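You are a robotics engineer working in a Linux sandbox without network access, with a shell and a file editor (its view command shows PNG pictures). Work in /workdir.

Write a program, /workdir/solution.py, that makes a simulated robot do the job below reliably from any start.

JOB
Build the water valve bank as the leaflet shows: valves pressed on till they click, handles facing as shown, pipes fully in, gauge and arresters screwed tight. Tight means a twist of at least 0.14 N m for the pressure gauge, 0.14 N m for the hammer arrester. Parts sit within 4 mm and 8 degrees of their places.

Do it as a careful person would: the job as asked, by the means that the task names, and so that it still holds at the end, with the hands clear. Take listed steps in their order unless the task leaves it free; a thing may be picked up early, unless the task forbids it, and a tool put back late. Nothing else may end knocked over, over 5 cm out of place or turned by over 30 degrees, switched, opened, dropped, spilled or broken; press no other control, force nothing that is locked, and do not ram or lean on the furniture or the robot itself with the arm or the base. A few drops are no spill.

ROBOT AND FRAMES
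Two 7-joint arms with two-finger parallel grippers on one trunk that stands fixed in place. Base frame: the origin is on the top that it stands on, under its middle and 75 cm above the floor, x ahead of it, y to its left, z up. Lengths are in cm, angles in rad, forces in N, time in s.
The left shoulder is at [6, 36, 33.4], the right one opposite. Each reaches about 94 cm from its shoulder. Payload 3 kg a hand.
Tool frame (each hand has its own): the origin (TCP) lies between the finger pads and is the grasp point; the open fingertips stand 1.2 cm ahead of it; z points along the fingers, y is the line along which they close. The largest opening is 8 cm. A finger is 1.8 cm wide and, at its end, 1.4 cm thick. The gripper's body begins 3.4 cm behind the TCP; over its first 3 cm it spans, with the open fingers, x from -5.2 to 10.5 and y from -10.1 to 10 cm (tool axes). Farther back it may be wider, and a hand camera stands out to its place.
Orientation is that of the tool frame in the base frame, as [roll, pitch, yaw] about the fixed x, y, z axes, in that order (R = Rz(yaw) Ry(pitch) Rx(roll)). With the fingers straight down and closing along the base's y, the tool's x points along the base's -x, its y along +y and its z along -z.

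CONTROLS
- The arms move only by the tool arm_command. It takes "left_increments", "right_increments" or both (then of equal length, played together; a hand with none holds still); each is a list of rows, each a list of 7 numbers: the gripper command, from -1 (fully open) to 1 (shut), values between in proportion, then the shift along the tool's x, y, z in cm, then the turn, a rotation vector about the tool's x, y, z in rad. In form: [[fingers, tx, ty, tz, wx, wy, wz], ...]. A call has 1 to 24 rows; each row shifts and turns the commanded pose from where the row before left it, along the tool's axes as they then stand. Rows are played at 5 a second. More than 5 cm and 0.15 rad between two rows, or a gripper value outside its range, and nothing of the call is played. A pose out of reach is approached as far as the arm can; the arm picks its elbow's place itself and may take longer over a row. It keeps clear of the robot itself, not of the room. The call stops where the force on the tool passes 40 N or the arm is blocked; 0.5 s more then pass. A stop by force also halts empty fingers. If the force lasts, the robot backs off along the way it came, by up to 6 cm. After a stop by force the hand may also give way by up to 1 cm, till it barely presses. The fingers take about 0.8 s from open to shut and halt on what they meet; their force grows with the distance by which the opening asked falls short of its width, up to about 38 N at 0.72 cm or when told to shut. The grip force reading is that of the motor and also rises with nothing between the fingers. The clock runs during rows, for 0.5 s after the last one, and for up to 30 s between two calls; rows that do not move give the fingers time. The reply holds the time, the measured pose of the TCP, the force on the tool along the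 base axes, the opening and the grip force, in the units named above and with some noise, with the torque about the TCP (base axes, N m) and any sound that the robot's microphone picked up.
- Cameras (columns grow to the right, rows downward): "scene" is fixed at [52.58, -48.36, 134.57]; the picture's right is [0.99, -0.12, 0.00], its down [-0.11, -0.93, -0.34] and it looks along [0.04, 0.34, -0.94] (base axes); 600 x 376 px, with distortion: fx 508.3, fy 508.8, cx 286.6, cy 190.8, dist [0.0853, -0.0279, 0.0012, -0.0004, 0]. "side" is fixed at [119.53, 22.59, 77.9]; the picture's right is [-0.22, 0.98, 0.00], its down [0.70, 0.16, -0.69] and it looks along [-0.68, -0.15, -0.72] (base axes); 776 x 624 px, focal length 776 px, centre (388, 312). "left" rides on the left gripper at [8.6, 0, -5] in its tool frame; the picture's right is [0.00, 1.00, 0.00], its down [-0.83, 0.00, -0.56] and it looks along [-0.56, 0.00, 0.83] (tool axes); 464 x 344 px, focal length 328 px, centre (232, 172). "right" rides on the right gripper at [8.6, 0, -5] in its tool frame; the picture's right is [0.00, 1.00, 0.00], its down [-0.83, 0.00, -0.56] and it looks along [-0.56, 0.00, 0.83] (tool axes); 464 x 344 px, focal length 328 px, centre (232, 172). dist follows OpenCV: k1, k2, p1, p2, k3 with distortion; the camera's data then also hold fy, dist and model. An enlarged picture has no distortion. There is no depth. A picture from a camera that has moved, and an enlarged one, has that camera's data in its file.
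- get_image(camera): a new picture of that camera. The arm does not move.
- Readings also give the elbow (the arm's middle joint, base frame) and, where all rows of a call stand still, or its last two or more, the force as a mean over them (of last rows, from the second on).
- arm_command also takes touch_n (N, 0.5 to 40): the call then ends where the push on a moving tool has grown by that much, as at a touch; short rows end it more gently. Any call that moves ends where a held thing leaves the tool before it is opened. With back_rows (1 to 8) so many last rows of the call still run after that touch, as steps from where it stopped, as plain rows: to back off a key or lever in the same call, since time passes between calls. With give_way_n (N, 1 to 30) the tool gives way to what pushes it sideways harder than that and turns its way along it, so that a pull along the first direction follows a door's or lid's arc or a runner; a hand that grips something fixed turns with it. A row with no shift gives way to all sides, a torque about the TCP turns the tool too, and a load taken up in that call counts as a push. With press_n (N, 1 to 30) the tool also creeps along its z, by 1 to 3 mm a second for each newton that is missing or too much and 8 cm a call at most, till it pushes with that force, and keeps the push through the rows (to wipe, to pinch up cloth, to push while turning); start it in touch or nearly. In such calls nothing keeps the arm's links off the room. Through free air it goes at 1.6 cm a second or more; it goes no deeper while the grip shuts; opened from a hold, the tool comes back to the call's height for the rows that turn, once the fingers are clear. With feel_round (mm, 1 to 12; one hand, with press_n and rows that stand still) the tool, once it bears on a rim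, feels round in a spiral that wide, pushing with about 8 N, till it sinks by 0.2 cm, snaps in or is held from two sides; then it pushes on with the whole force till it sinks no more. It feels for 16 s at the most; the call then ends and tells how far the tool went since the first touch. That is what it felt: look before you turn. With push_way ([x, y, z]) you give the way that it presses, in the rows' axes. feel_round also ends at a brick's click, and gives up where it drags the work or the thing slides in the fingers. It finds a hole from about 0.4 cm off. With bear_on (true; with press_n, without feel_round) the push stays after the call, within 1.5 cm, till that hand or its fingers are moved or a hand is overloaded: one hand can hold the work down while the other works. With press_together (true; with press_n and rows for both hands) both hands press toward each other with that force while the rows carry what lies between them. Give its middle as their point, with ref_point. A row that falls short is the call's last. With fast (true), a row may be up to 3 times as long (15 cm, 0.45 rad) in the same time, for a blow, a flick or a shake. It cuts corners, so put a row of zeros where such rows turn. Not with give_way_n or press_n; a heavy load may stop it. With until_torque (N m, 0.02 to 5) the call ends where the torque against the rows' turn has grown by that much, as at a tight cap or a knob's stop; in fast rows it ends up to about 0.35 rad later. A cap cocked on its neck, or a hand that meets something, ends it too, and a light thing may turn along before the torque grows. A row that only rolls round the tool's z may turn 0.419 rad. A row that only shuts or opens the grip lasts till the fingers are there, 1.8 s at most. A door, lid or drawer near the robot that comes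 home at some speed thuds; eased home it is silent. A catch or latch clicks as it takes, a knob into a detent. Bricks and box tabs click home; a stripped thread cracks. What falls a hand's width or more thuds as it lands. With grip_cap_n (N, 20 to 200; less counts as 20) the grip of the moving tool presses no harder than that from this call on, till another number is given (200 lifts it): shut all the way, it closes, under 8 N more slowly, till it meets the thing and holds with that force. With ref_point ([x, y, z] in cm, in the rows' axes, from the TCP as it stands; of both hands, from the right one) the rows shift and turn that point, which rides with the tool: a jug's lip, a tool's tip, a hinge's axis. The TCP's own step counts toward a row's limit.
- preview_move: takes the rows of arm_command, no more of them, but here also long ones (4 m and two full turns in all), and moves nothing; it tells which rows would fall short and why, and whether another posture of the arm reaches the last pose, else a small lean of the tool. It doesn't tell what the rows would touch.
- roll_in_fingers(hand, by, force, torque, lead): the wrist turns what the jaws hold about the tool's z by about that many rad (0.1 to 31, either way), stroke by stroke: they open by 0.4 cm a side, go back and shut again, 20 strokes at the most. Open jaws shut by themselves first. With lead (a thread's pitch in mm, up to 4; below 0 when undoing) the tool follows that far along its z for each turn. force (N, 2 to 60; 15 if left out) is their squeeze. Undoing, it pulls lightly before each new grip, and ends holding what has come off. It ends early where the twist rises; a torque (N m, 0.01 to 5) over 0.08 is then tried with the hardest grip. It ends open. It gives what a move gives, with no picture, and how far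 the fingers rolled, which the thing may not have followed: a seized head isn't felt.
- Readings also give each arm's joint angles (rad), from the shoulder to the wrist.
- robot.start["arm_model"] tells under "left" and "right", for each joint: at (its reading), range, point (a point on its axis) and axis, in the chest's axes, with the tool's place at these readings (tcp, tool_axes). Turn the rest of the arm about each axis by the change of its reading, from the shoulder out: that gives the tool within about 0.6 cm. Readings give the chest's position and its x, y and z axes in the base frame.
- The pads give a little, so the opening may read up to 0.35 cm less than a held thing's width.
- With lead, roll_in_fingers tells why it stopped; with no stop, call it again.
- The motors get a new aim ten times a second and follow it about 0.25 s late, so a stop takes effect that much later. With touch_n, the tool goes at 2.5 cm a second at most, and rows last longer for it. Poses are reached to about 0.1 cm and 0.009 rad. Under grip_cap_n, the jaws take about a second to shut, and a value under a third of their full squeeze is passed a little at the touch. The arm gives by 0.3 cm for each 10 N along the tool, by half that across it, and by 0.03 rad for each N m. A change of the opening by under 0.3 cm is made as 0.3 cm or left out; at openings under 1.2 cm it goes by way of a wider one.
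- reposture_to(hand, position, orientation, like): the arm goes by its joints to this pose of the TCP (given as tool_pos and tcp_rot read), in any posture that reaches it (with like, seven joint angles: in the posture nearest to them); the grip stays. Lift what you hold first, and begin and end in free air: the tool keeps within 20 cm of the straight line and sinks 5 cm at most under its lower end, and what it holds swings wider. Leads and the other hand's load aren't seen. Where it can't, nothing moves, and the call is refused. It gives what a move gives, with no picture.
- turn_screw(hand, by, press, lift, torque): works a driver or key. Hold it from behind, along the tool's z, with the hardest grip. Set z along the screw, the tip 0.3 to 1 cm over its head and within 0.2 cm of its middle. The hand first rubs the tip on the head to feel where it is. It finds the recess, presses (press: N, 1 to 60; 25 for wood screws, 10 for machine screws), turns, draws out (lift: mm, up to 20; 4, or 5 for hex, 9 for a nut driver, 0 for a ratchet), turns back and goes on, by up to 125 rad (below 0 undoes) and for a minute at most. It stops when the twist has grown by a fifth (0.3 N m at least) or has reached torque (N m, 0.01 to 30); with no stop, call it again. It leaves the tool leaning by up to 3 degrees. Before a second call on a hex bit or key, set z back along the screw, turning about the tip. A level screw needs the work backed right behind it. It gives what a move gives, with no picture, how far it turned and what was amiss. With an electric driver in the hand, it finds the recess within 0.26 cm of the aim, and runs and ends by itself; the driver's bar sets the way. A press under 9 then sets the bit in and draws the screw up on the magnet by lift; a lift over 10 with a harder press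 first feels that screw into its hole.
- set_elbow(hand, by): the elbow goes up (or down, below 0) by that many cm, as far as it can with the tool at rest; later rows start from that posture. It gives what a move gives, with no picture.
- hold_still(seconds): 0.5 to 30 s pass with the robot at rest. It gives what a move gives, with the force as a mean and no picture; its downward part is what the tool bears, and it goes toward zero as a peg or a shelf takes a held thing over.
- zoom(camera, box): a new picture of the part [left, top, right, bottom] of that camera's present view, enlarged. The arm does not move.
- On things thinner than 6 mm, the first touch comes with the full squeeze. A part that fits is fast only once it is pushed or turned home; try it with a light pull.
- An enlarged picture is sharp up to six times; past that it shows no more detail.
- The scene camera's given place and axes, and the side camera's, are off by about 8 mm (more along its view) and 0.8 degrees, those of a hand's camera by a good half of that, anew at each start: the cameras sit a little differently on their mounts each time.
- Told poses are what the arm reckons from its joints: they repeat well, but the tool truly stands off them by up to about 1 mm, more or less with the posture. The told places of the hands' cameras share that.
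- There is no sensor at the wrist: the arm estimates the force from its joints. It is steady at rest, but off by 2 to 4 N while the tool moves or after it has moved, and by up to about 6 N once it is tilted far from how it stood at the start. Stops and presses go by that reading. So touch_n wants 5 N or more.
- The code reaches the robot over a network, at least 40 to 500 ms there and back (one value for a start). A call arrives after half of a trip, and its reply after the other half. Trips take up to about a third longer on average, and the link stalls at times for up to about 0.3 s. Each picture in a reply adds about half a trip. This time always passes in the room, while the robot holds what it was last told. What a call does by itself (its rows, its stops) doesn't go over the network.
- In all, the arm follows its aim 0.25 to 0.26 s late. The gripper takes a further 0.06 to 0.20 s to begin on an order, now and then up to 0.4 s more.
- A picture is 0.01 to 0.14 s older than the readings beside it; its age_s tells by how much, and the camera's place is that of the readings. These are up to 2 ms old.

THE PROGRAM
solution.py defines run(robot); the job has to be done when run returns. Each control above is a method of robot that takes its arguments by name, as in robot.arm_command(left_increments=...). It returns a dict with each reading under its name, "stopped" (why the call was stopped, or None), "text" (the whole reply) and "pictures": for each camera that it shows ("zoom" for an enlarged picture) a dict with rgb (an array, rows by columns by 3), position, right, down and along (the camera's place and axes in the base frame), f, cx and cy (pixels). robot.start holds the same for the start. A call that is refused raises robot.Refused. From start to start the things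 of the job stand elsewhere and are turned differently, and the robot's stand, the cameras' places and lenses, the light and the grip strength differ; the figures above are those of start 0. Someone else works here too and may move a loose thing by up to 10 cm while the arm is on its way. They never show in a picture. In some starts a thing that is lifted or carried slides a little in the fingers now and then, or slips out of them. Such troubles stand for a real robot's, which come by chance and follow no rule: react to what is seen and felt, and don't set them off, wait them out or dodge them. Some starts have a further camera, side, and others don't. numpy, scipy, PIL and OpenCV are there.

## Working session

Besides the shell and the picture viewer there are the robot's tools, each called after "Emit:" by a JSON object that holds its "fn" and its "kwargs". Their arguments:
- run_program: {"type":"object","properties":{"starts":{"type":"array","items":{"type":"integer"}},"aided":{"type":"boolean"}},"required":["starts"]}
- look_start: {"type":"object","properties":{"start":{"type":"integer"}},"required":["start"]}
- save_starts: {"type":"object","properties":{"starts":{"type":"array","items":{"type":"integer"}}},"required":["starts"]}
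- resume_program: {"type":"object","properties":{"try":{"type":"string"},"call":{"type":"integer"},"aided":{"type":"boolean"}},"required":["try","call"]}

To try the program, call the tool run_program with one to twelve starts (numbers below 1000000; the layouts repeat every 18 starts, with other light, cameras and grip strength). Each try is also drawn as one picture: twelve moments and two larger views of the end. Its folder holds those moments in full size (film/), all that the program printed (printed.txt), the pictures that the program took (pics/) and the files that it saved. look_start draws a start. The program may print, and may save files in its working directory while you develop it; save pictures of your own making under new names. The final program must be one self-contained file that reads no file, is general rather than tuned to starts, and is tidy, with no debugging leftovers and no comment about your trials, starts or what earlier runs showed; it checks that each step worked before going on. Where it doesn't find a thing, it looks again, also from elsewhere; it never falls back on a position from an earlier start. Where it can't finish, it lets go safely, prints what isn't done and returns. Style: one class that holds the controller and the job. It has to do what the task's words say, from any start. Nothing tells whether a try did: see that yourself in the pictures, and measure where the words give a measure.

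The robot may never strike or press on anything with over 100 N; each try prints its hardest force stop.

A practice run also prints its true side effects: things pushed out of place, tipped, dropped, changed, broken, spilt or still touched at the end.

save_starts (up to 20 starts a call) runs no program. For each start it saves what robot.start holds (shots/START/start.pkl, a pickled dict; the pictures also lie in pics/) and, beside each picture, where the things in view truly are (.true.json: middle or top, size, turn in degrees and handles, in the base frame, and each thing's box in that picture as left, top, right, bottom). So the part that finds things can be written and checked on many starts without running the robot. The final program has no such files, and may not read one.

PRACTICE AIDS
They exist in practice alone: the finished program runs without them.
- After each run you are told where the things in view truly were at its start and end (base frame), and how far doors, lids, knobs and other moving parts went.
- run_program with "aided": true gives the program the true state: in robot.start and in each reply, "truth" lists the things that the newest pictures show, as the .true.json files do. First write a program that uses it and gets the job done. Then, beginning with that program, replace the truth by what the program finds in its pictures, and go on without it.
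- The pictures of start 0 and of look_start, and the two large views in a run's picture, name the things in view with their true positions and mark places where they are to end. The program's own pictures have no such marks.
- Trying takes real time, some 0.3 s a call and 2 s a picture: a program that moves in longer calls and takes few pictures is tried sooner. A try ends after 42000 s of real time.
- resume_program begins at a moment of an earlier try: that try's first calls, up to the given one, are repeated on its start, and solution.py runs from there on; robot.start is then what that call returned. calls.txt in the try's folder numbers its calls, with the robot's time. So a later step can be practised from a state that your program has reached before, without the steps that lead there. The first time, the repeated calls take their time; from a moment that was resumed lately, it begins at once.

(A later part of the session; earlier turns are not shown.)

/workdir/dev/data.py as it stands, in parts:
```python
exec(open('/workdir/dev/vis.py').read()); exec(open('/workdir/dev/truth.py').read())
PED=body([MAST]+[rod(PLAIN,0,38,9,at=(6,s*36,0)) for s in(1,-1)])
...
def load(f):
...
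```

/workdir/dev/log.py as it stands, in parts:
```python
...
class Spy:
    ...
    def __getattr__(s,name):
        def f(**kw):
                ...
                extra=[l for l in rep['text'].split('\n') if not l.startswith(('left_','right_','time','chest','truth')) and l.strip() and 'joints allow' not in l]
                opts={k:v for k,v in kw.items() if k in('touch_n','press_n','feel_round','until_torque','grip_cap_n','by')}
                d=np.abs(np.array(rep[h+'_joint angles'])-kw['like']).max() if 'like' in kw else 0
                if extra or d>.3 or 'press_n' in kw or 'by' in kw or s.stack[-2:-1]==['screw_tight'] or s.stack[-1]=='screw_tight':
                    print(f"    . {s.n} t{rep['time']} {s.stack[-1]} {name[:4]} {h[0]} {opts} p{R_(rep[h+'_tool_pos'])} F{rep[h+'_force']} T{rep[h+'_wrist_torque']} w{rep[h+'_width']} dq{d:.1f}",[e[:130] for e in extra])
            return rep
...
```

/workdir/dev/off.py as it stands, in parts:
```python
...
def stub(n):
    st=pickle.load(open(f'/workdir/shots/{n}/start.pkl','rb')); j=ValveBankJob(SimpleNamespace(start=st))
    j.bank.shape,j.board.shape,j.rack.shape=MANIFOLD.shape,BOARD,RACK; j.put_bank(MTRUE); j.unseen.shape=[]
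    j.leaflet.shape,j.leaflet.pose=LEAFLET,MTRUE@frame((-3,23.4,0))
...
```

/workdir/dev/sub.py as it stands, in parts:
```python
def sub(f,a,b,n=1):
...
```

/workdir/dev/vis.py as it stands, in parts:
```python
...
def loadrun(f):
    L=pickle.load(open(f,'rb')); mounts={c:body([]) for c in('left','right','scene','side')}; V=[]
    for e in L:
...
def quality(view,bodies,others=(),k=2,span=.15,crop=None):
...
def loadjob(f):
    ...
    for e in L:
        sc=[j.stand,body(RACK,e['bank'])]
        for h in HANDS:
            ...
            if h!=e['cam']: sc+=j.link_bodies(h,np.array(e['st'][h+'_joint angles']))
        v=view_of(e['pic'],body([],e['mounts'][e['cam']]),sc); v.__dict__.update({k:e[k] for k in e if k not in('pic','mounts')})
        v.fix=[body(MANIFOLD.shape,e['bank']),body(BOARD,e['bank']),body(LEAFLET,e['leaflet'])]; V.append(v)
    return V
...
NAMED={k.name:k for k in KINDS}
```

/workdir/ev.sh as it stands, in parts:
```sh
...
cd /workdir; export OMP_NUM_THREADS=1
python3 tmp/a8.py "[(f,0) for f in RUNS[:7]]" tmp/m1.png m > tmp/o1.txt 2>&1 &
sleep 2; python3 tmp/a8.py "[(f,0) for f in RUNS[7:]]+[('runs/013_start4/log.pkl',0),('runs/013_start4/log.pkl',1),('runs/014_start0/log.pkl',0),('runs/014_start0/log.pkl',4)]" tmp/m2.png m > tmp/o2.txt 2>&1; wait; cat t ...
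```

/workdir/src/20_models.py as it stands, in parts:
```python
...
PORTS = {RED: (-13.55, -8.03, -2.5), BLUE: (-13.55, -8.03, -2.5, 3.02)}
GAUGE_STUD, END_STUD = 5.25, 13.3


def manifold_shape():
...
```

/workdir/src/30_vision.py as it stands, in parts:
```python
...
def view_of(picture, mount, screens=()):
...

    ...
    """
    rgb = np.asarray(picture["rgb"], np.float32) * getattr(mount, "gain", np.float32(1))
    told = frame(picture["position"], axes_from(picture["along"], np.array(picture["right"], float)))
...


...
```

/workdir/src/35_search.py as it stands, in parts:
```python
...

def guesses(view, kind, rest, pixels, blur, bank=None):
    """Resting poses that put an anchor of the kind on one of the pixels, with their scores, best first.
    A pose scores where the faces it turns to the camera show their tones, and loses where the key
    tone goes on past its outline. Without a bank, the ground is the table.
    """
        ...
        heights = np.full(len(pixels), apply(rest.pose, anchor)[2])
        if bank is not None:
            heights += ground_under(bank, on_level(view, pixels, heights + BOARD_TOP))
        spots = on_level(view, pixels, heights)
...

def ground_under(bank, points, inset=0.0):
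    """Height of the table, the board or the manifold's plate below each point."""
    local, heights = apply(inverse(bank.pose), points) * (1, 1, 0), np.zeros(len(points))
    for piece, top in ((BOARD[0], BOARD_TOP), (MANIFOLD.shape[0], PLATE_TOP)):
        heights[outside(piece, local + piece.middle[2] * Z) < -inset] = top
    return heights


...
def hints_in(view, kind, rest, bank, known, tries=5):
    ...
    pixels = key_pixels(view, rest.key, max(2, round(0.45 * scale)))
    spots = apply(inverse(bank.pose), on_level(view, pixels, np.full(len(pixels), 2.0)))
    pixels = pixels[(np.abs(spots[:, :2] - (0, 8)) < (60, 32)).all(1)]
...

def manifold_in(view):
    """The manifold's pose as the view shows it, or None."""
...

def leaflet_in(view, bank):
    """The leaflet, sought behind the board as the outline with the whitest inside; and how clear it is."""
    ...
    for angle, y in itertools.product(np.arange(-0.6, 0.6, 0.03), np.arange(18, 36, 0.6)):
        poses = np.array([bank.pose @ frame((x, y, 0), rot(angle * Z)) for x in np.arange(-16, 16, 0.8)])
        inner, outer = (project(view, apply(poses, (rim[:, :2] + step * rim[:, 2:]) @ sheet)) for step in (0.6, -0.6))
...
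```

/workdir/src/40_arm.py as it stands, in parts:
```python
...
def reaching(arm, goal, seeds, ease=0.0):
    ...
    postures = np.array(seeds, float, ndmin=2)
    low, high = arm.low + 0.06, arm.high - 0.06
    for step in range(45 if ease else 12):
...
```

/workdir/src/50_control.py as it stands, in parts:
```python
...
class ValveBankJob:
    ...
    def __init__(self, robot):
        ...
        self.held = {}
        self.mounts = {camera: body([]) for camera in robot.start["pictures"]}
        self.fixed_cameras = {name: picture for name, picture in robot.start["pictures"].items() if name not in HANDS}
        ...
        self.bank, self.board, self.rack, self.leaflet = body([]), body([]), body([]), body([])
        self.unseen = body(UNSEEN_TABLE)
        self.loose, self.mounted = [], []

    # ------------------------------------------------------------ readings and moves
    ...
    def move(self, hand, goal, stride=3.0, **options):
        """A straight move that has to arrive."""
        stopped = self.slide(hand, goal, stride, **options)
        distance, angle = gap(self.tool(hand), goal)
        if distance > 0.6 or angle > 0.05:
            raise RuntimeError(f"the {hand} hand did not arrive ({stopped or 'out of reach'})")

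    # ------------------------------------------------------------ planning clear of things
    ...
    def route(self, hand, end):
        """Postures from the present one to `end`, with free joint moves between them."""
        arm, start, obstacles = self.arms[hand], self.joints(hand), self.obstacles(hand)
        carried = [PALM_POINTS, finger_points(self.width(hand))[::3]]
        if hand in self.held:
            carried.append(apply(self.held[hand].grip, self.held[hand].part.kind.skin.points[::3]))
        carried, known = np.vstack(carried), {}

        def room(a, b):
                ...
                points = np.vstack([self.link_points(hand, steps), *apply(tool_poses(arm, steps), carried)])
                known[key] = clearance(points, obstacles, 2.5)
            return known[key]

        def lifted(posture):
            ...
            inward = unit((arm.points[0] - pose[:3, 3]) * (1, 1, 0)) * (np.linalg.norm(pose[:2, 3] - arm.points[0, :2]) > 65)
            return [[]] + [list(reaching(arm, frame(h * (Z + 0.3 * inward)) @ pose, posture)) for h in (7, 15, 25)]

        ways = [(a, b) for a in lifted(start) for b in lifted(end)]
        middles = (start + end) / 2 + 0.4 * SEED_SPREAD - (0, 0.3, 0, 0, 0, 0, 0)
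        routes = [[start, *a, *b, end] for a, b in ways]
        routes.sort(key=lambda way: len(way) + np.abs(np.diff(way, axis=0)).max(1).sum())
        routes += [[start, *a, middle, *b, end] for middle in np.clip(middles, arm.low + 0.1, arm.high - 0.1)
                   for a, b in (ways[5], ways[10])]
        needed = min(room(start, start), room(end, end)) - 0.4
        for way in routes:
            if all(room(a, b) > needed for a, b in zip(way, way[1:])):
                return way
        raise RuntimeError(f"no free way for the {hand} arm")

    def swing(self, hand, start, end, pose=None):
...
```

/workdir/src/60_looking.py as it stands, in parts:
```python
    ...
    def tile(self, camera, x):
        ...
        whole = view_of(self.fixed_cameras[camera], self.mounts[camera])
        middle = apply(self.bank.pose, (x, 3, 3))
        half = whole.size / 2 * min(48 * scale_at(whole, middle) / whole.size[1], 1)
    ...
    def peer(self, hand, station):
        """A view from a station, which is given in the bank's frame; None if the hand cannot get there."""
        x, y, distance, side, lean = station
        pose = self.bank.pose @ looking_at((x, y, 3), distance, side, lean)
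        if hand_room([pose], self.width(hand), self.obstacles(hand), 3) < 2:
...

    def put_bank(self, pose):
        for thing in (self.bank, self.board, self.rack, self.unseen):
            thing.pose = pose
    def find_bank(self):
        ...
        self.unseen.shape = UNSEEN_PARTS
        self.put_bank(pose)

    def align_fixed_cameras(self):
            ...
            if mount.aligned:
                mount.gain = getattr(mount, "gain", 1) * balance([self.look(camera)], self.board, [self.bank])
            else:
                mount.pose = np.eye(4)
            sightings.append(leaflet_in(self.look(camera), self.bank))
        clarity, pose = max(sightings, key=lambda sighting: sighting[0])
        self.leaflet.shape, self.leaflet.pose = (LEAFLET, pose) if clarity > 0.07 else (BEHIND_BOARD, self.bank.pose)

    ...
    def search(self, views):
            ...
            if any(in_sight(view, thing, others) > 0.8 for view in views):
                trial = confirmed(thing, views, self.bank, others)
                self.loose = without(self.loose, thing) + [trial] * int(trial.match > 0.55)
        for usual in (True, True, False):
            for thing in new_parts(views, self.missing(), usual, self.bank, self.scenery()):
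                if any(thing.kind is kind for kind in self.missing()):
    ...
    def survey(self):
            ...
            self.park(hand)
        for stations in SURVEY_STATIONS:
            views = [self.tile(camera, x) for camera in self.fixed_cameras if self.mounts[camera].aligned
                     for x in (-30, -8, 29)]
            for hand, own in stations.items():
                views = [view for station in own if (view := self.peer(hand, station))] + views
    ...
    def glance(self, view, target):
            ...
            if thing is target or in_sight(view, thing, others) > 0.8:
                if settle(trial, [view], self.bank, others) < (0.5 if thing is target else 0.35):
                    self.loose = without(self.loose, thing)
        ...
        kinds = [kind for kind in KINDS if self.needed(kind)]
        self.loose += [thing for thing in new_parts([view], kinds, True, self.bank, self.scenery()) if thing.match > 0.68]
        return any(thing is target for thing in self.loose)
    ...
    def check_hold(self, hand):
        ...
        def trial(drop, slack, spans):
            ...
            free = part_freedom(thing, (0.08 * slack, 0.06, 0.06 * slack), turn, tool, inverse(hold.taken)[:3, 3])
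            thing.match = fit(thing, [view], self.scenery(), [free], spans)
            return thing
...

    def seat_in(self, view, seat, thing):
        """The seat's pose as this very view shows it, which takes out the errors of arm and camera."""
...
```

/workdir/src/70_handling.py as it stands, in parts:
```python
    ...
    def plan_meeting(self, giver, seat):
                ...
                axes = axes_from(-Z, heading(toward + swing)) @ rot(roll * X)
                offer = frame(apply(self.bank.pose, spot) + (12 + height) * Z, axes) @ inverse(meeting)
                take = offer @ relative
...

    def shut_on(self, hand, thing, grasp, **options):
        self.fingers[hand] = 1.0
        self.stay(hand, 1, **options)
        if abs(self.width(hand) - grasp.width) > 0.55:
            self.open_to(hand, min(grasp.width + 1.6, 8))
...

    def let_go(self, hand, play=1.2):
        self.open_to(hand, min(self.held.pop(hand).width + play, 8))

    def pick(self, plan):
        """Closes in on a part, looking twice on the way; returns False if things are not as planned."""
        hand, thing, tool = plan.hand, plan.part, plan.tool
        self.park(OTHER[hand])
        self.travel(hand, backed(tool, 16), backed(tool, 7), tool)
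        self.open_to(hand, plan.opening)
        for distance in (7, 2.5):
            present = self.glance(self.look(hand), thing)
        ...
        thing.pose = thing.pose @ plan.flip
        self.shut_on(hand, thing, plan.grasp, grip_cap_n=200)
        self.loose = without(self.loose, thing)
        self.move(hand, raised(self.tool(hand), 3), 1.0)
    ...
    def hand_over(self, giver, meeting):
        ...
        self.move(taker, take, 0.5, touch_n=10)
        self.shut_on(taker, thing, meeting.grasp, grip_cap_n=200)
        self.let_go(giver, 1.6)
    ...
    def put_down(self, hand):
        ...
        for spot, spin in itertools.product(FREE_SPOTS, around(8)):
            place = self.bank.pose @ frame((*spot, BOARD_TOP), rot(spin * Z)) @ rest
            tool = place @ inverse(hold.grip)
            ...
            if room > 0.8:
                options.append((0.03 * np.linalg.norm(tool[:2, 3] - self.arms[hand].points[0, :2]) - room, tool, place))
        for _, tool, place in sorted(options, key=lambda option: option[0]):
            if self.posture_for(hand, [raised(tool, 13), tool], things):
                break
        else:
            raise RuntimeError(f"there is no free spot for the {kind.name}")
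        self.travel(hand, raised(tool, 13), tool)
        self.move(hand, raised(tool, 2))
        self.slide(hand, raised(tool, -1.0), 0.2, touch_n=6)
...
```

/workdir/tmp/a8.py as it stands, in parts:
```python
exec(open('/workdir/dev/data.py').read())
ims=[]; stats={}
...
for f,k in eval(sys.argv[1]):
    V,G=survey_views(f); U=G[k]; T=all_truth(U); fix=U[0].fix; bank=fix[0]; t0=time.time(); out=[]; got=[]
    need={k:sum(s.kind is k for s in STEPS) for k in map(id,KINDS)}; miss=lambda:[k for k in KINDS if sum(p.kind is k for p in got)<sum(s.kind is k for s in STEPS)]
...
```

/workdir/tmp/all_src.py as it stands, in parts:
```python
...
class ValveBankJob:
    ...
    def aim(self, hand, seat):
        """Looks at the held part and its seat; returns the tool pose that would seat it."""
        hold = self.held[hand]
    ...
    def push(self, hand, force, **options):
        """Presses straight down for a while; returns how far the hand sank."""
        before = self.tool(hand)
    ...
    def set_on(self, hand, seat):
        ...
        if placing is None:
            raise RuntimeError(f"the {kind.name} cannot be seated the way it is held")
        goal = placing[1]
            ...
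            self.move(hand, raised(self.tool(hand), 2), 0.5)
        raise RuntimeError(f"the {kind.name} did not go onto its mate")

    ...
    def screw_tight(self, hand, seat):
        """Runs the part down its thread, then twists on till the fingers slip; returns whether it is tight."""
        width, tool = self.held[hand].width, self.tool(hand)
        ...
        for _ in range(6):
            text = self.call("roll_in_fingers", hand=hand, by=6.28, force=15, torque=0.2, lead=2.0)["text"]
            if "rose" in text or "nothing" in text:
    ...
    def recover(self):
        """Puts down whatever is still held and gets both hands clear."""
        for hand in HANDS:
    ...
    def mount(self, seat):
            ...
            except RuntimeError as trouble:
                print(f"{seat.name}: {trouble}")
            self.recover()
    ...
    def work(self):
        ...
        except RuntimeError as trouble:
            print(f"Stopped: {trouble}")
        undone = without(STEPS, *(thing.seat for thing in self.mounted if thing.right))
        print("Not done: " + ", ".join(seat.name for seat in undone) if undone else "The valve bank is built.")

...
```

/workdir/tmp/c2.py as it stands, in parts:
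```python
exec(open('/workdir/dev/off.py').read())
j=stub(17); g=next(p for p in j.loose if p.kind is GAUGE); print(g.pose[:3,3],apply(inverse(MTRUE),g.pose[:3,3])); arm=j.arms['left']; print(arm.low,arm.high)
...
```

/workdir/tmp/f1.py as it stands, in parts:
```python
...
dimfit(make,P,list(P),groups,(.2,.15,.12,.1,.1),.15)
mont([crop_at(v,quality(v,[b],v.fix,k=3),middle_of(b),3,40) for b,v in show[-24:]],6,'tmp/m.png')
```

```bash
cd /workdir && python3 - <<'E'
import re
exec(open('dev/sub.py').read())
f='src/35_search.py'
s=open(f).read()
head,tail=s.split('def manifold_in(view):')
head=head.replace('''def ground_under(bank, points, inset=0.0):
    """Height of the table, the board or the manifold's plate below each point."""
    local, heights = apply(inverse(bank.pose), points) * (1, 1, 0), np.zeros(len(points))
    for piece, top in ((BOARD[0], BOARD_TOP), (MANIFOLD.shape[0], PLATE_TOP)):
        heights[outside(piece, local + piece.middle[2] * Z) < -inset] = top
    return heights
''','''def ground_under(grounds, points, inset=0.0):
    """Height of the table or the grounds, which are the board and the manifold's plate, below each point."""
    heights = np.zeros(len(points))
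    for ground, top in zip(grounds, (BOARD_TOP, PLATE_TOP)):
        slab, local = ground.shape[0], apply(inverse(ground.pose), points) * (1, 1, 0)
        heights[outside(slab, local + slab.middle[2] * Z) < -inset] = top
    return heights
''')
head=head.replace('Without a bank, the ground is the table.','Without grounds, things rest on the table.')
head=head.replace('apply(inverse(bank.pose), on_level','apply(inverse(grounds[0].pose), on_level')
head=head.replace('bank=None','grounds=()').replace('''        if bank is not None:
            heights += ground_under(bank,''','''        heights += ground_under(bank,''')
head=re.sub(r'\bbank\b','grounds',head)
tail=tail.replace('def leaflet_in(view, bank):','def leaflet_in(view, board):').replace('np.array([bank.pose @ frame((x, y, 0)','np.array([board.pose @ frame((x, y, 0)')
open(f,'w').write(head+'def manifold_in(view):'+tail)

# control
f='src/50_control.py'
sub(f,'''        self.unseen = body(UNSEEN_TABLE)
''','''        self.unseen, self.grounds = body(UNSEEN_TABLE), (self.board, self.bank)
''')
sub(f,'''        """A straight move that has to arrive."""
        stopped = self.slide(hand, goal, stride, **options)
        distance, angle = gap(self.tool(hand), goal)
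        if distance > 0.6 or angle > 0.05:
            raise RuntimeError(f"the {hand} hand did not arrive ({stopped or 'out of reach'})")
''','''        """A straight move that has to arrive; a second go takes up what the arm had given under a load."""
        for _ in range(2):
            stopped = self.slide(hand, goal, stride, **options)
            distance, angle = gap(self.tool(hand), goal)
            if stopped or distance < 0.25 or np.linalg.norm(self.reading[hand + "_force"]) > 8:
                break
        if distance > 0.6 or angle > 0.05:
            raise RuntimeError(f"the {hand} hand did not arrive ({stopped or 'it fell short'})")
''')
sub(f,'''        """Postures from the present one to `end`, with free joint moves between them."""
        arm, start, obstacles = self.arms[hand], self.joints(hand), self.obstacles(hand)
''','''        """Postures from the present one to `end`, with free joint moves between them.

        Where it can, the way leads high enough to clear even parts that stand where none are known.
        """
        arm, start, obstacles = self.arms[hand], self.joints(hand), self.obstacles(hand)
        cushion = [body(UNSEEN_PARTS, self.board.pose)] if self.board.shape else []
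''')
sub(f,'''                known[key] = clearance(points, obstacles, 2.5)
            return known[key]
''','''                known[key] = clearance(points, obstacles, 2.5), clearance(points, cushion, 1.0)
            return known[key]
''')
sub(f,'''            return [[]] + [list(reaching(arm, frame(h * (Z + 0.3 * inward)) @ pose, posture)) for h in (7, 15, 25)]

        ways = [(a, b) for a in lifted(start) for b in lifted(end)]
        middles = (start + end) / 2 + 0.4 * SEED_SPREAD - (0, 0.3, 0, 0, 0, 0, 0)
        routes = [[start, *a, *b, end] for a, b in ways]
        routes.sort(key=lambda way: len(way) + np.abs(np.diff(way, axis=0)).max(1).sum())
        routes += [[start, *a, middle, *b, end] for middle in np.clip(middles, arm.low + 0.1, arm.high - 0.1)
                   for a, b in (ways[5], ways[10])]
        needed = min(room(start, start), room(end, end)) - 0.4
        for way in routes:
            if all(room(a, b) > needed for a, b in zip(way, way[1:])):
                return way
        raise RuntimeError(f"no free way for the {hand} arm")
''','''            return [posture] + [above for height in (7, 15, 25)
                                for above in reaching(arm, frame(height * (Z + 0.3 * inward)) @ pose, posture)]

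        def length(way):
            return sum(1 + np.abs(b - a).max() for a, b in zip(way, way[1:]) if a is not b)

        routes = sorted(([start, a, b, end] for a, b in itertools.product(lifted(start), lifted(end))), key=length)
        middles = np.clip((start + end) / 2 + 0.4 * SEED_SPREAD - (0, 0.3, 0, 0, 0, 0, 0), arm.low + 0.15, arm.high - 0.15)
        routes += [[start, a, middle, b, end] for middle in middles for _, a, b, _ in routes[len(routes) // 2::4]]
        needed = min(room(start, start)[0], room(end, end)[0]) - 0.4
        for cushioned, way in itertools.product((True, False), routes):
            legs = list(zip(way, way[1:]))
            if (not cushioned or all(room(*leg)[1] > 0.5 for leg in legs[1:-1])) and all(room(*leg)[0] > needed for leg in legs):
                return [start] + [b for a, b in legs if a is not b]
        raise RuntimeError(f"no free way for the {hand} arm")
''')
sub('src/40_arm.py','low, high = arm.low + 0.06, arm.high - 0.06','low, high = arm.low + 0.1, arm.high - 0.1')

# looking
f='src/60_looking.py'
sub(f,"middle = apply(self.bank.pose, (x, 3, 3))","middle = apply(self.board.pose, (x, 3, 3))")
sub(f,"given in the bank's frame","given in the board's frame")
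sub(f,"pose = self.bank.pose @ looking_at(","pose = self.board.pose @ looking_at(")
sub(f,'''    def put_bank(self, pose):
        for thing in''','''    def put_board(self, pose):
        """At the start the manifold lies in the middle of the board, and so tells where that is."""
        for thing in''')
sub(f,'self.put_bank(','self.put_board(',0)
sub(f,'leaflet_in(self.look(camera), self.bank)','leaflet_in(self.look(camera), self.board)')
sub(f,'(BEHIND_BOARD, self.bank.pose)','(BEHIND_BOARD, self.board.pose)')
sub(f,'confirmed(thing, views, self.bank, others)','confirmed(thing, views, self.grounds, others)')
sub(f,'usual, self.bank, self.scenery())','usual, self.grounds, self.scenery())')
sub(f,'settle(trial, [view], self.bank, others)','settle(trial, [view], self.grounds, others)')
sub(f,'True, self.bank, self.scenery())','True, self.grounds, self.scenery())')
sub(f,'thing.match = fit(thing, [view], self.scenery(), [free], spans)','thing.match = fit(thing, [view], self.scenery(hold.part), [free], spans)')
s=open(f).read()
a=s.index('    def seat_in(')
s=s[:a]+'''    def follow_bank(self, view, *left_out):
        """The manifold lies loose, so it is found anew; returns its pose as this very view shows it, or None."""
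        shape = sum((moved(thing.shape, thing.place) for thing in without(self.mounted, *left_out)), self.bank.shape)
        in_the_way = self.loose + list(left_out)

        def trial(pose, slack, spans):
            built = body(shape, pose)
            free = freedom(built, (slack, slack, 0.12), (0.002, 0.002, slack / 25))
            built.match = fit(built, [view], in_the_way, [free], spans)
            return built

        best = trial(self.bank.pose, 0.2, (0.4, 0.2, 0.12))
        if best.match < 0.8:
            far = trial(self.bank.pose, 1.5, (1.5, 1.0, 0.6, 0.3, 0.2, 0.12))
            best = far if far.match > best.match + 0.04 else best
        if best.match < 0.5 and (pose := manifold_in(view)) is not None:
            best = max(best, trial(pose, 1.0, (0.6, 0.3, 0.2, 0.12)), key=lambda built: built.match)
        if best.match < 0.45:
            return None
        self.bank.pose = frame(best.pose[:3, 3] * (1, 1, 0), axes_from(Z, best.pose[:3, 0]))
        for thing in without(self.mounted, *(hold.part for hold in self.held.values())):
            thing.pose = self.bank.pose @ thing.place
        return best.pose

    def seat_in(self, view, seat, thing):
        """The seat's pose as this very view shows it, which takes out the errors of arm and camera."""
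        pose = self.follow_bank(view, thing)
        if pose is None:
            raise RuntimeError("the manifold is not where it was")
        return frame(apply(pose, seat.pose[:3, 3]), (self.bank.pose @ seat.pose)[:3, :3])

    def check_seat(self, view, thing):
        """Measures how a mounted part stands on its seat; returns whether that is as the leaflet shows."""
        trial = copy_of(thing)
        place = self.seat_in(view, thing.seat, thing)
        trial.pose = place @ inverse(thing.seat.pose) @ thing.place
        free = part_freedom(trial, (0.05, 0.05, 1.0), (0.005, 0.005, 0.3), None, (0, 0, 0))
        if fit(trial, [view], self.scenery(thing), [free], (1.5, 0.8, 0.4, 0.2, 0.12)) < 0.45:
            self.mounted = without(self.mounted, thing)
            raise RuntimeError(f"the {thing.kind.name} did not stay on its seat")
        offset = inverse(place) @ trial.pose
        height, spin = offset[2, 3], rotvec(offset)[2]
        thing.place = raised(thing.seat.pose, height * (height > 0.3)) @ turned(spin * Z)
        thing.pose = self.bank.pose @ thing.place
        return height < 0.3 and abs(spin) < 0.07
'''
open(f,'w').write(s)
sub(f,'''        for stations in SURVEY_STATIONS:
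            views = [self.tile(camera, x) for camera in self.fixed_cameras if self.mounts[camera].aligned
                     for x in (-30, -8, 29)]
''','''        cameras = [camera for camera in self.fixed_cameras if self.mounts[camera].aligned]
        if self.mounted:
            any(self.follow_bank(self.tile(camera, 0)) is not None for camera in cameras)
        for stations in SURVEY_STATIONS:
            views = [self.tile(camera, x) for camera in cameras for x in (-30, -8, 29)]
''')
f='src/70_handling.py'
sub(f,'frame(apply(self.bank.pose, spot)','frame(apply(self.board.pose, spot)')
sub(f,'place = self.bank.pose @ frame((*spot','place = self.board.pose @ frame((*spot')
E
cat > src/80_joining.py <<'E'

    # ------------------------------------------------------------ joining

    def aim(self, hand, seat):
        """Looks at the held part and its seat; returns the tool pose that would seat it."""
        hold = self.held[hand]
        place = self.seat_in(self.check_hold(hand), seat, hold.part)
        if not seat.kind.handle:
            place[:3, :3] = axes_from(Z, hold.part.pose[:3, 0])
        return place @ inverse(hold.grip)

    def push(self, hand, force, **options):
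        """Presses straight down for a while; returns how far the hand sank."""
        before = self.tool(hand)
        self.stay(hand, 8, press_n=force, push_way=(-before[2, :3]).tolist(), **options)
        return before[2, 3] - self.tool(hand)[2, 3]

    def set_on(self, hand, seat):
        """Brings the held part down till it has entered its mate, and counts it as mounted."""
        kind, place, thing = seat.kind, self.bank.pose @ seat.pose, self.held[hand].part
        placing = self.placing(hand, self.held[hand].grip, kind, place)
        if placing is None:
            raise RuntimeError(f"the {kind.name} cannot be seated the way it is held")
        top = max([11.0] + [other.pose[2, 3] + other.kind.length for other in self.mounted])
        self.travel(hand, raised(placing[1], top + 3 - place[2, 3]), raised(placing[1], 5), placing[1])
        goal = self.aim(hand, seat)
        self.move(hand, raised(goal, self.tool(hand)[2, 3] - goal[2, 3]))
        self.move(hand, raised(goal, kind.entry + 3), touch_n=10)

        def entered():
            return self.tool(hand)[2, 3] - goal[2, 3] < kind.entry - 0.35

        for attempt in range(5):
            for height in (1.2, 0.4):
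                goal = self.aim(hand, seat)
                self.move(hand, raised(goal, kind.entry + height), 1.0, touch_n=10)
            self.slide(hand, goal, 0.25, touch_n=6)
            feeling = {"feel_round": 1 + attempt} if attempt and not entered() else {}
            self.push(hand, 8 if kind.threaded else 24, **feeling)
            goal = self.aim(hand, seat)
            if entered():
                thing.seat, thing.place, thing.right = seat, seat.pose, False
                self.mounted.append(thing)
                return thing
            self.push(hand, 4)
            self.move(hand, raised(self.tool(hand), 1.5), 0.5)
        raise RuntimeError(f"the {kind.name} did not go onto its mate")

    def press_home(self, hand, seat):
        """Presses till the part sinks no more, squares its handle and lets go; returns whether it is firm."""
        firm = any(self.push(hand, 30) < 0.03 for _ in range(6))
        self.push(hand, 5)
        for _ in range(3 if seat.kind.handle else 0):
            tool, goal = self.tool(hand), self.aim(hand, seat)
            spin = rotvec(goal[:3, :3] @ tool[:3, :3].T)[2]
            if abs(spin) < 0.03:
                break
            axis = frame(self.held[hand].part.pose[:3, 3])
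            self.slide(hand, axis @ turned(spin * Z) @ inverse(axis) @ tool)
        self.let_go(hand)
        return firm

    def screw_tight(self, hand, seat):
        """Runs the part down its thread, then twists on till the fingers slip; returns whether it is tight."""
        width, tool = self.held[hand].width, self.tool(hand)
        centre = self.held[hand].part.pose[:2, 3]
        self.let_go(hand)
        self.slide(hand, frame((*centre, tool[2, 3]), axes_from(-Z, tool[:3, 0])))
        for _ in range(6):
            text = self.call("roll_in_fingers", hand=hand, by=6.28, force=15, torque=0.2, lead=2.0)["text"]
            if "rose" in text or "nothing" in text:
                break
        self.fingers[hand] = 1.0
        self.stay(hand, 1, grip_cap_n=20 if width > 4 else 200)
        self.play(hand, [[1.0, 0, 0, 0, 0, 0, 0.05]] * 9)
        twist = self.stay(hand, 3)[hand + "_wrist_torque"][2]
        self.open_to(hand, width + 1.2)
        return twist - self.stay(hand, 3)[hand + "_wrist_torque"][2] > 1.4 * TIGHT

    def secure(self, hand, thing):
        """Fastens a held part that has entered its mate, lets go and looks whether it is right."""
        fast = self.screw_tight(hand, thing.seat) if thing.kind.threaded else self.press_home(hand, thing.seat)
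        self.move(hand, backed(self.tool(hand), 6), 2.0)
        thing.right = self.check_seat(self.look(hand), thing) and fast
        self.slide(hand, raised(self.tool(hand), 7))

    def grip_again(self, thing):
        """Takes a mounted part by its top once more; returns the hand."""
        plan = self.plan_pick([thing])
        if plan is None or plan.grasp.use != MOUNT:
            raise RuntimeError(f"the mounted {thing.kind.name} cannot be gripped again")
        hand = plan.hand
        self.approach(plan)
        self.move(hand, backed(plan.tool, 7), touch_n=10)
        self.check_seat(self.look(hand), thing)
        tool = thing.pose @ plan.grasp.pose
        self.move(hand, backed(tool, 3), touch_n=10)
        self.move(hand, tool, 0.5, touch_n=10)
        self.shut_on(hand, thing, plan.grasp)
        return hand

    # ------------------------------------------------------------ the job

    def recover(self):
        """Puts down whatever is still held and gets both hands clear."""
        for hand in HANDS:
            if hand in self.held and (not self.holds(hand) or len(self.held) > 1 or hasattr(self.held[hand].part, "seat")):
                self.let_go(hand)
        for hand in sorted(HANDS, key=lambda hand: hand in self.held):
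            if gap(self.tool(hand), PARKING[hand])[0] > 2:
                self.withdraw(hand)
            if hand in self.held:
                self.put_down(hand)
            self.park(hand)

    def mount(self, seat):
        """Gets a part onto the seat and fast, mending what goes wrong on the way; returns whether it did."""
        troubled = False
        for _ in range(8):
            try:
                if troubled:
                    self.recover()
                    self.survey()
                    troubled = False
                thing = next((thing for thing in self.mounted if thing.seat is seat), None)
                if thing is None:
                    hand = self.fetch(seat)
                    thing = self.set_on(hand, seat)
                else:
                    hand = self.grip_again(thing)
                self.secure(hand, thing)
                if thing.right:
                    return True
            except RuntimeError as trouble:
                print(f"{seat.name}: {trouble}")
                troubled = True
        return False

    def work(self):
        try:
            for hand in HANDS:
                self.slide(hand, raised(self.tool(hand), 8))
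                self.park(hand)
            self.find_bank()
            self.calibrate()
            self.survey()
            all(self.mount(seat) for seat in STEPS)
            self.recover()
        except RuntimeError as trouble:
            print(f"Stopped: {trouble}")
        undone = without(STEPS, *(thing.seat for thing in self.mounted if thing.right))
        print("Not done: " + ", ".join(seat.name for seat in undone) if undone else "The valve bank is built.")


def run(robot):
    ValveBankJob(robot).work()
E
python3 - <<'E'
exec(open('/workdir/dev/sub.py').read())
f='src/70_handling.py'
sub(f,'''    def shut_on(self, hand, thing, grasp, **options):
        self.fingers[hand] = 1.0
        self.stay(hand, 1, **options)
''','''    def shut_on(self, hand, thing, grasp):
        self.fingers[hand] = 1.0
        self.stay(hand, 1, grip_cap_n=200)
''')
sub(f,', grip_cap_n=200)\n        self.loose',')\n        self.loose')
sub(f,'self.shut_on(taker, thing, meeting.grasp, grip_cap_n=200)','self.shut_on(taker, thing, meeting.grasp)')
sub(f,'''    def pick(self, plan):''','''    def approach(self, plan):
        self.park(OTHER[plan.hand])
        self.travel(plan.hand, backed(plan.tool, 16), backed(plan.tool, 7), plan.tool)
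        self.open_to(plan.hand, plan.opening)

    def pick(self, plan):''')
sub(f,'''        hand, thing, tool = plan.hand, plan.part, plan.tool
        self.park(OTHER[hand])
        self.travel(hand, backed(tool, 16), backed(tool, 7), tool)
        self.open_to(hand, plan.opening)
''','''        hand, thing = plan.hand, plan.part
        self.approach(plan)
''')
sub(f,'''        for _, tool, place in sorted(options, key=lambda option: option[0]):
            if self.posture_for(hand, [raised(tool, 13), tool], things):
                break
        else:
            raise RuntimeError(f"there is no free spot for the {kind.name}")
''','''        best = (math.inf, None, None)
        for cost, tool, place in sorted(options, key=lambda option: option[0]):
            if cost + 0.3 < best[0] and (posture := self.posture_for(hand, [raised(tool, 13), tool], things)):
                best = min(best, (cost + 2 * posture[1], tool, place), key=lambda option: option[0])
        _, tool, place = best
        if tool is None:
            raise RuntimeError(f"there is no free spot for the {kind.name}")
''')
sub(f,"options.append((0.03 * np.linalg.norm(tool[:2, 3] - self.arms[hand].points[0, :2]) - room, tool, place))",
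      "reach = np.linalg.norm(tool[:2, 3] - self.arms[hand].points[0, :2])\n                options.append((0.03 * abs(reach - 48) - room, tool, place))")
sub(f,"self.move(hand, raised(tool, 2))","self.move(hand, raised(tool, 2), touch_n=10)")
sub(f,'''    def let_go(self, hand, play=1.2):
        self.open_to(hand, min(self.held.pop(hand).width + play, 8))''','''    def let_go(self, hand, play=1.2):
        self.open_to(hand, min(self.held.pop(hand).width + play, 8))''')
sub('src/20_models.py','GAUGE_STUD, END_STUD = 5.25, 13.3\n','GAUGE_STUD, END_STUD = 5.25, 13.3\nTIGHT = 0.14  # N m\n')
sub('src/30_vision.py','getattr(mount, "gain", np.float32(1))','mount.gain')
sub('src/50_control.py','{camera: body([]) for camera in robot.start["pictures"]}','{camera: body([], gain=np.ones(3, np.float32), aligned=False) for camera in robot.start["pictures"]}')
sub('src/60_looking.py','getattr(mount, "gain", 1) * balance','mount.gain * balance')
sub('dev/vis.py',"mounts={c:body([]) for c in","mounts={c:body([],gain=1) for c in")
sub('dev/vis.py',"body([],e['mounts'][e['cam']])","body([],e['mounts'][e['cam']],gain=np.float32(1))")
sub('dev/vis.py',"sc=[j.stand,body(RACK,e['bank'])]","sc=[j.stand,body(RACK,e.get('board',e['bank']))]")
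sub('dev/vis.py',"body(BOARD,e['bank'])","body(BOARD,e.get('board',e['bank']))")
sub('dev/off.py','j.put_bank(','j.put_board(')
sub('tmp/a8.py','bank=fix[0];','bank=(fix[1],fix[0]);')
E
cat > tmp/g1.py <<'E'
exec(open('/workdir/dev/data.py').read()); exec(open('/workdir/dev/off.py').read().split('\n',1)[1])
for f in sys.argv[1:]:
    V=load(f); j=stub(4); j.loose=[]; j.put_board(V[-1].bank); M0=V[-1].bank
    _fit=fit; F=[]
    def fit(*a,**k): F.append(_fit(*a,**k)); return F[-1]
    for v in V:
        if not('aim' in v.tag or v.tag.endswith('secure')): continue
        j.mounted=[body(s.kind.shape,j.bank.pose@s.pose,kind=s.kind,seat=s,place=s.pose) for s in STEPS if s.name in v.mounted]
        held=[body(NAMED[n].shape,toolof(v.st,h)@g) for h,(n,g) in v.held.items()] or [body(STEPS[v.step].kind.shape,j.bank.pose@STEPS[v.step].pose)]
        F.clear(); t=time.time(); p=j.follow_bank(v,*held); d=inverse(M0)@p if p is not None else np.eye(4)
        print(v.n,v.tag[6:12],v.step,np.round(F,2),d[:3,3].round(2),np.degrees(rotvec(d)).round(1),round(time.time()-t,1))
    fit=_fit
E
export OMP_NUM_THREADS=1; ./mk.sh && python3 tmp/g1.py runs/015_start0/log.pkl
```

```text
import ok 1.5
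73 set_on 0 [0.83] [ 0.07  0.03 -0.01] [0.  0.  0.1] 0.1
75 set_on 0 [0.95] [0.05 0.05 0.01] [ 0.  -0.   0.1] 0.1
77 set_on 0 [0.93] [ 0.03  0.04 -0.  ] [ 0.  -0.   0.1] 0.1
81 set_on 0 [0.91] [0.03 0.35 0.02] [ 0. -0.  1.] 0.1
93 secure 0 [0.94] [ 0.15  0.55 -0.01] [-0.  -0.   1.9] 0.2
106 secure 0 [0.92] [0.19 0.53 0.01] [ 0.  -0.   1.8] 0.1
119 secure 0 [0.94] [0.21 0.53 0.05] [-0.  -0.   1.5] 0.1
133 set_on 1 [0.82] [0.2  0.66 0.11] [ 0.  -0.1  1.6] 0.2
135 set_on 1 [0.86] [0.21 0.67 0.1 ] [ 0.  -0.1  1.6] 0.2
137 set_on 1 [0.87] [0.18 0.67 0.1 ] [ 0.  -0.1  1.6] 0.2
141 set_on 1 [0.86] [0.2  0.66 0.11] [ 0.  -0.   1.6] 0.2
153 secure 1 [0.93] [0.17 0.53 0.08] [ 0.  -0.   1.8] 0.1
167 set_on 2 [0.73 0.73] [0.1  0.83 0.  ] [ 0.  -0.   1.7] 0.3
169 set_on 2 [0.71 0.7 ] [0.09 0.78 0.03] [ 0.  -0.   1.5] 0.3
171 set_on 2 [0.65 0.64] [0.1  0.79 0.07] [-0.  -0.   1.5] 0.3
175 set_on 2 [0.61 0.59] [0.11 0.77 0.1 ] [-0.  -0.   1.3] 0.3
177 set_on 2 [0.7  0.71] [0.11 0.78 0.09] [-0.  -0.1  1.4] 0.3
179 set_on 2 [0.69 0.66] [0.12 0.8  0.08] [-0.  -0.1  1.4] 0.3
183 set_on 2 [0.56 0.65] [0.13 0.76 0.11] [-0.  -0.1  1.3] 0.3
185 set_on 2 [0.68 0.57] [0.1  0.8  0.09] [-0.  -0.1  1.4] 0.3
187 set_on 2 [0.66 0.65] [0.11 0.8  0.08] [-0.  -0.1  1.4] 0.3
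191 set_on 2 [0.56 0.56] [0.1  0.75 0.12] [-0.  -0.1  0.9] 0.3
193 set_on 2 [0.57 0.58] [0.13 0.74 0.06] [ 0.  -0.   1.1] 0.3
195 set_on 2 [0.52 0.52] [0.13 0.71 0.11] [-0.  -0.   1.2] 0.3
199 set_on 2 [0.75 0.76] [0.16 0.64 0.1 ] [-0.1 -0.1  1.6] 0.4
211 secure 2 [0.88] [0.17 0.57 0.03] [ 0.  -0.   1.5] 0.2
274 set_on 3 [0.96] [0.19 0.51 0.01] [ 0.  -0.   1.4] 0.2
276 set_on 3 [0.94] [0.22 0.53 0.  ] [0.  0.  1.4] 0.1
278 set_on 3 [0.93] [ 0.22  0.52 -0.01] [0.  0.  1.4] 0.1
282 set_on 3 [0.86] [0.22 0.5  0.03] [-0.   0.   1.3] 0.1
284 secure 3 [0.88] [0.21 0.49 0.03] [-0.   0.   1.3] 0.1
380 set_on 3 [0.92] [0.29 0.48 0.05] [-0.   0.   1.4] 0.1
```

```bash
cd /workdir && export OMP_NUM_THREADS=1 && cat > tmp/g2.py <<'E'
exec(open('/workdir/dev/data.py').read()); exec(open('/workdir/dev/off.py').read().split('\n',1)[1])
V=load(sys.argv[1]); j=stub(4); j.loose=[]; j.put_board(V[-1].bank); ims=[]
for v in V:
    if not('aim' in v.tag or v.tag.endswith('secure')): continue
    j.mounted=[body(s.kind.shape,j.bank.pose@s.pose,kind=s.kind,seat=s,place=s.pose) for s in STEPS if s.name in v.mounted]
    held=[body(NAMED[n].shape,toolof(v.st,h)@g) for h,(n,g) in v.held.items()]
    p=j.follow_bank(v,*held)
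    if v.n in eval(sys.argv[2]):
        b=body(sum((moved(t.shape,t.place) for t in j.mounted),MANIFOLD.shape),p)
        ims.append(label(quality(v,[b]+held,k=2),v.n))
mont(ims,2,'tmp/m.png')
E
python3 tmp/g2.py runs/015_start0/log.pkl "[77,137,171,278]"
```

```text
(no output)
```

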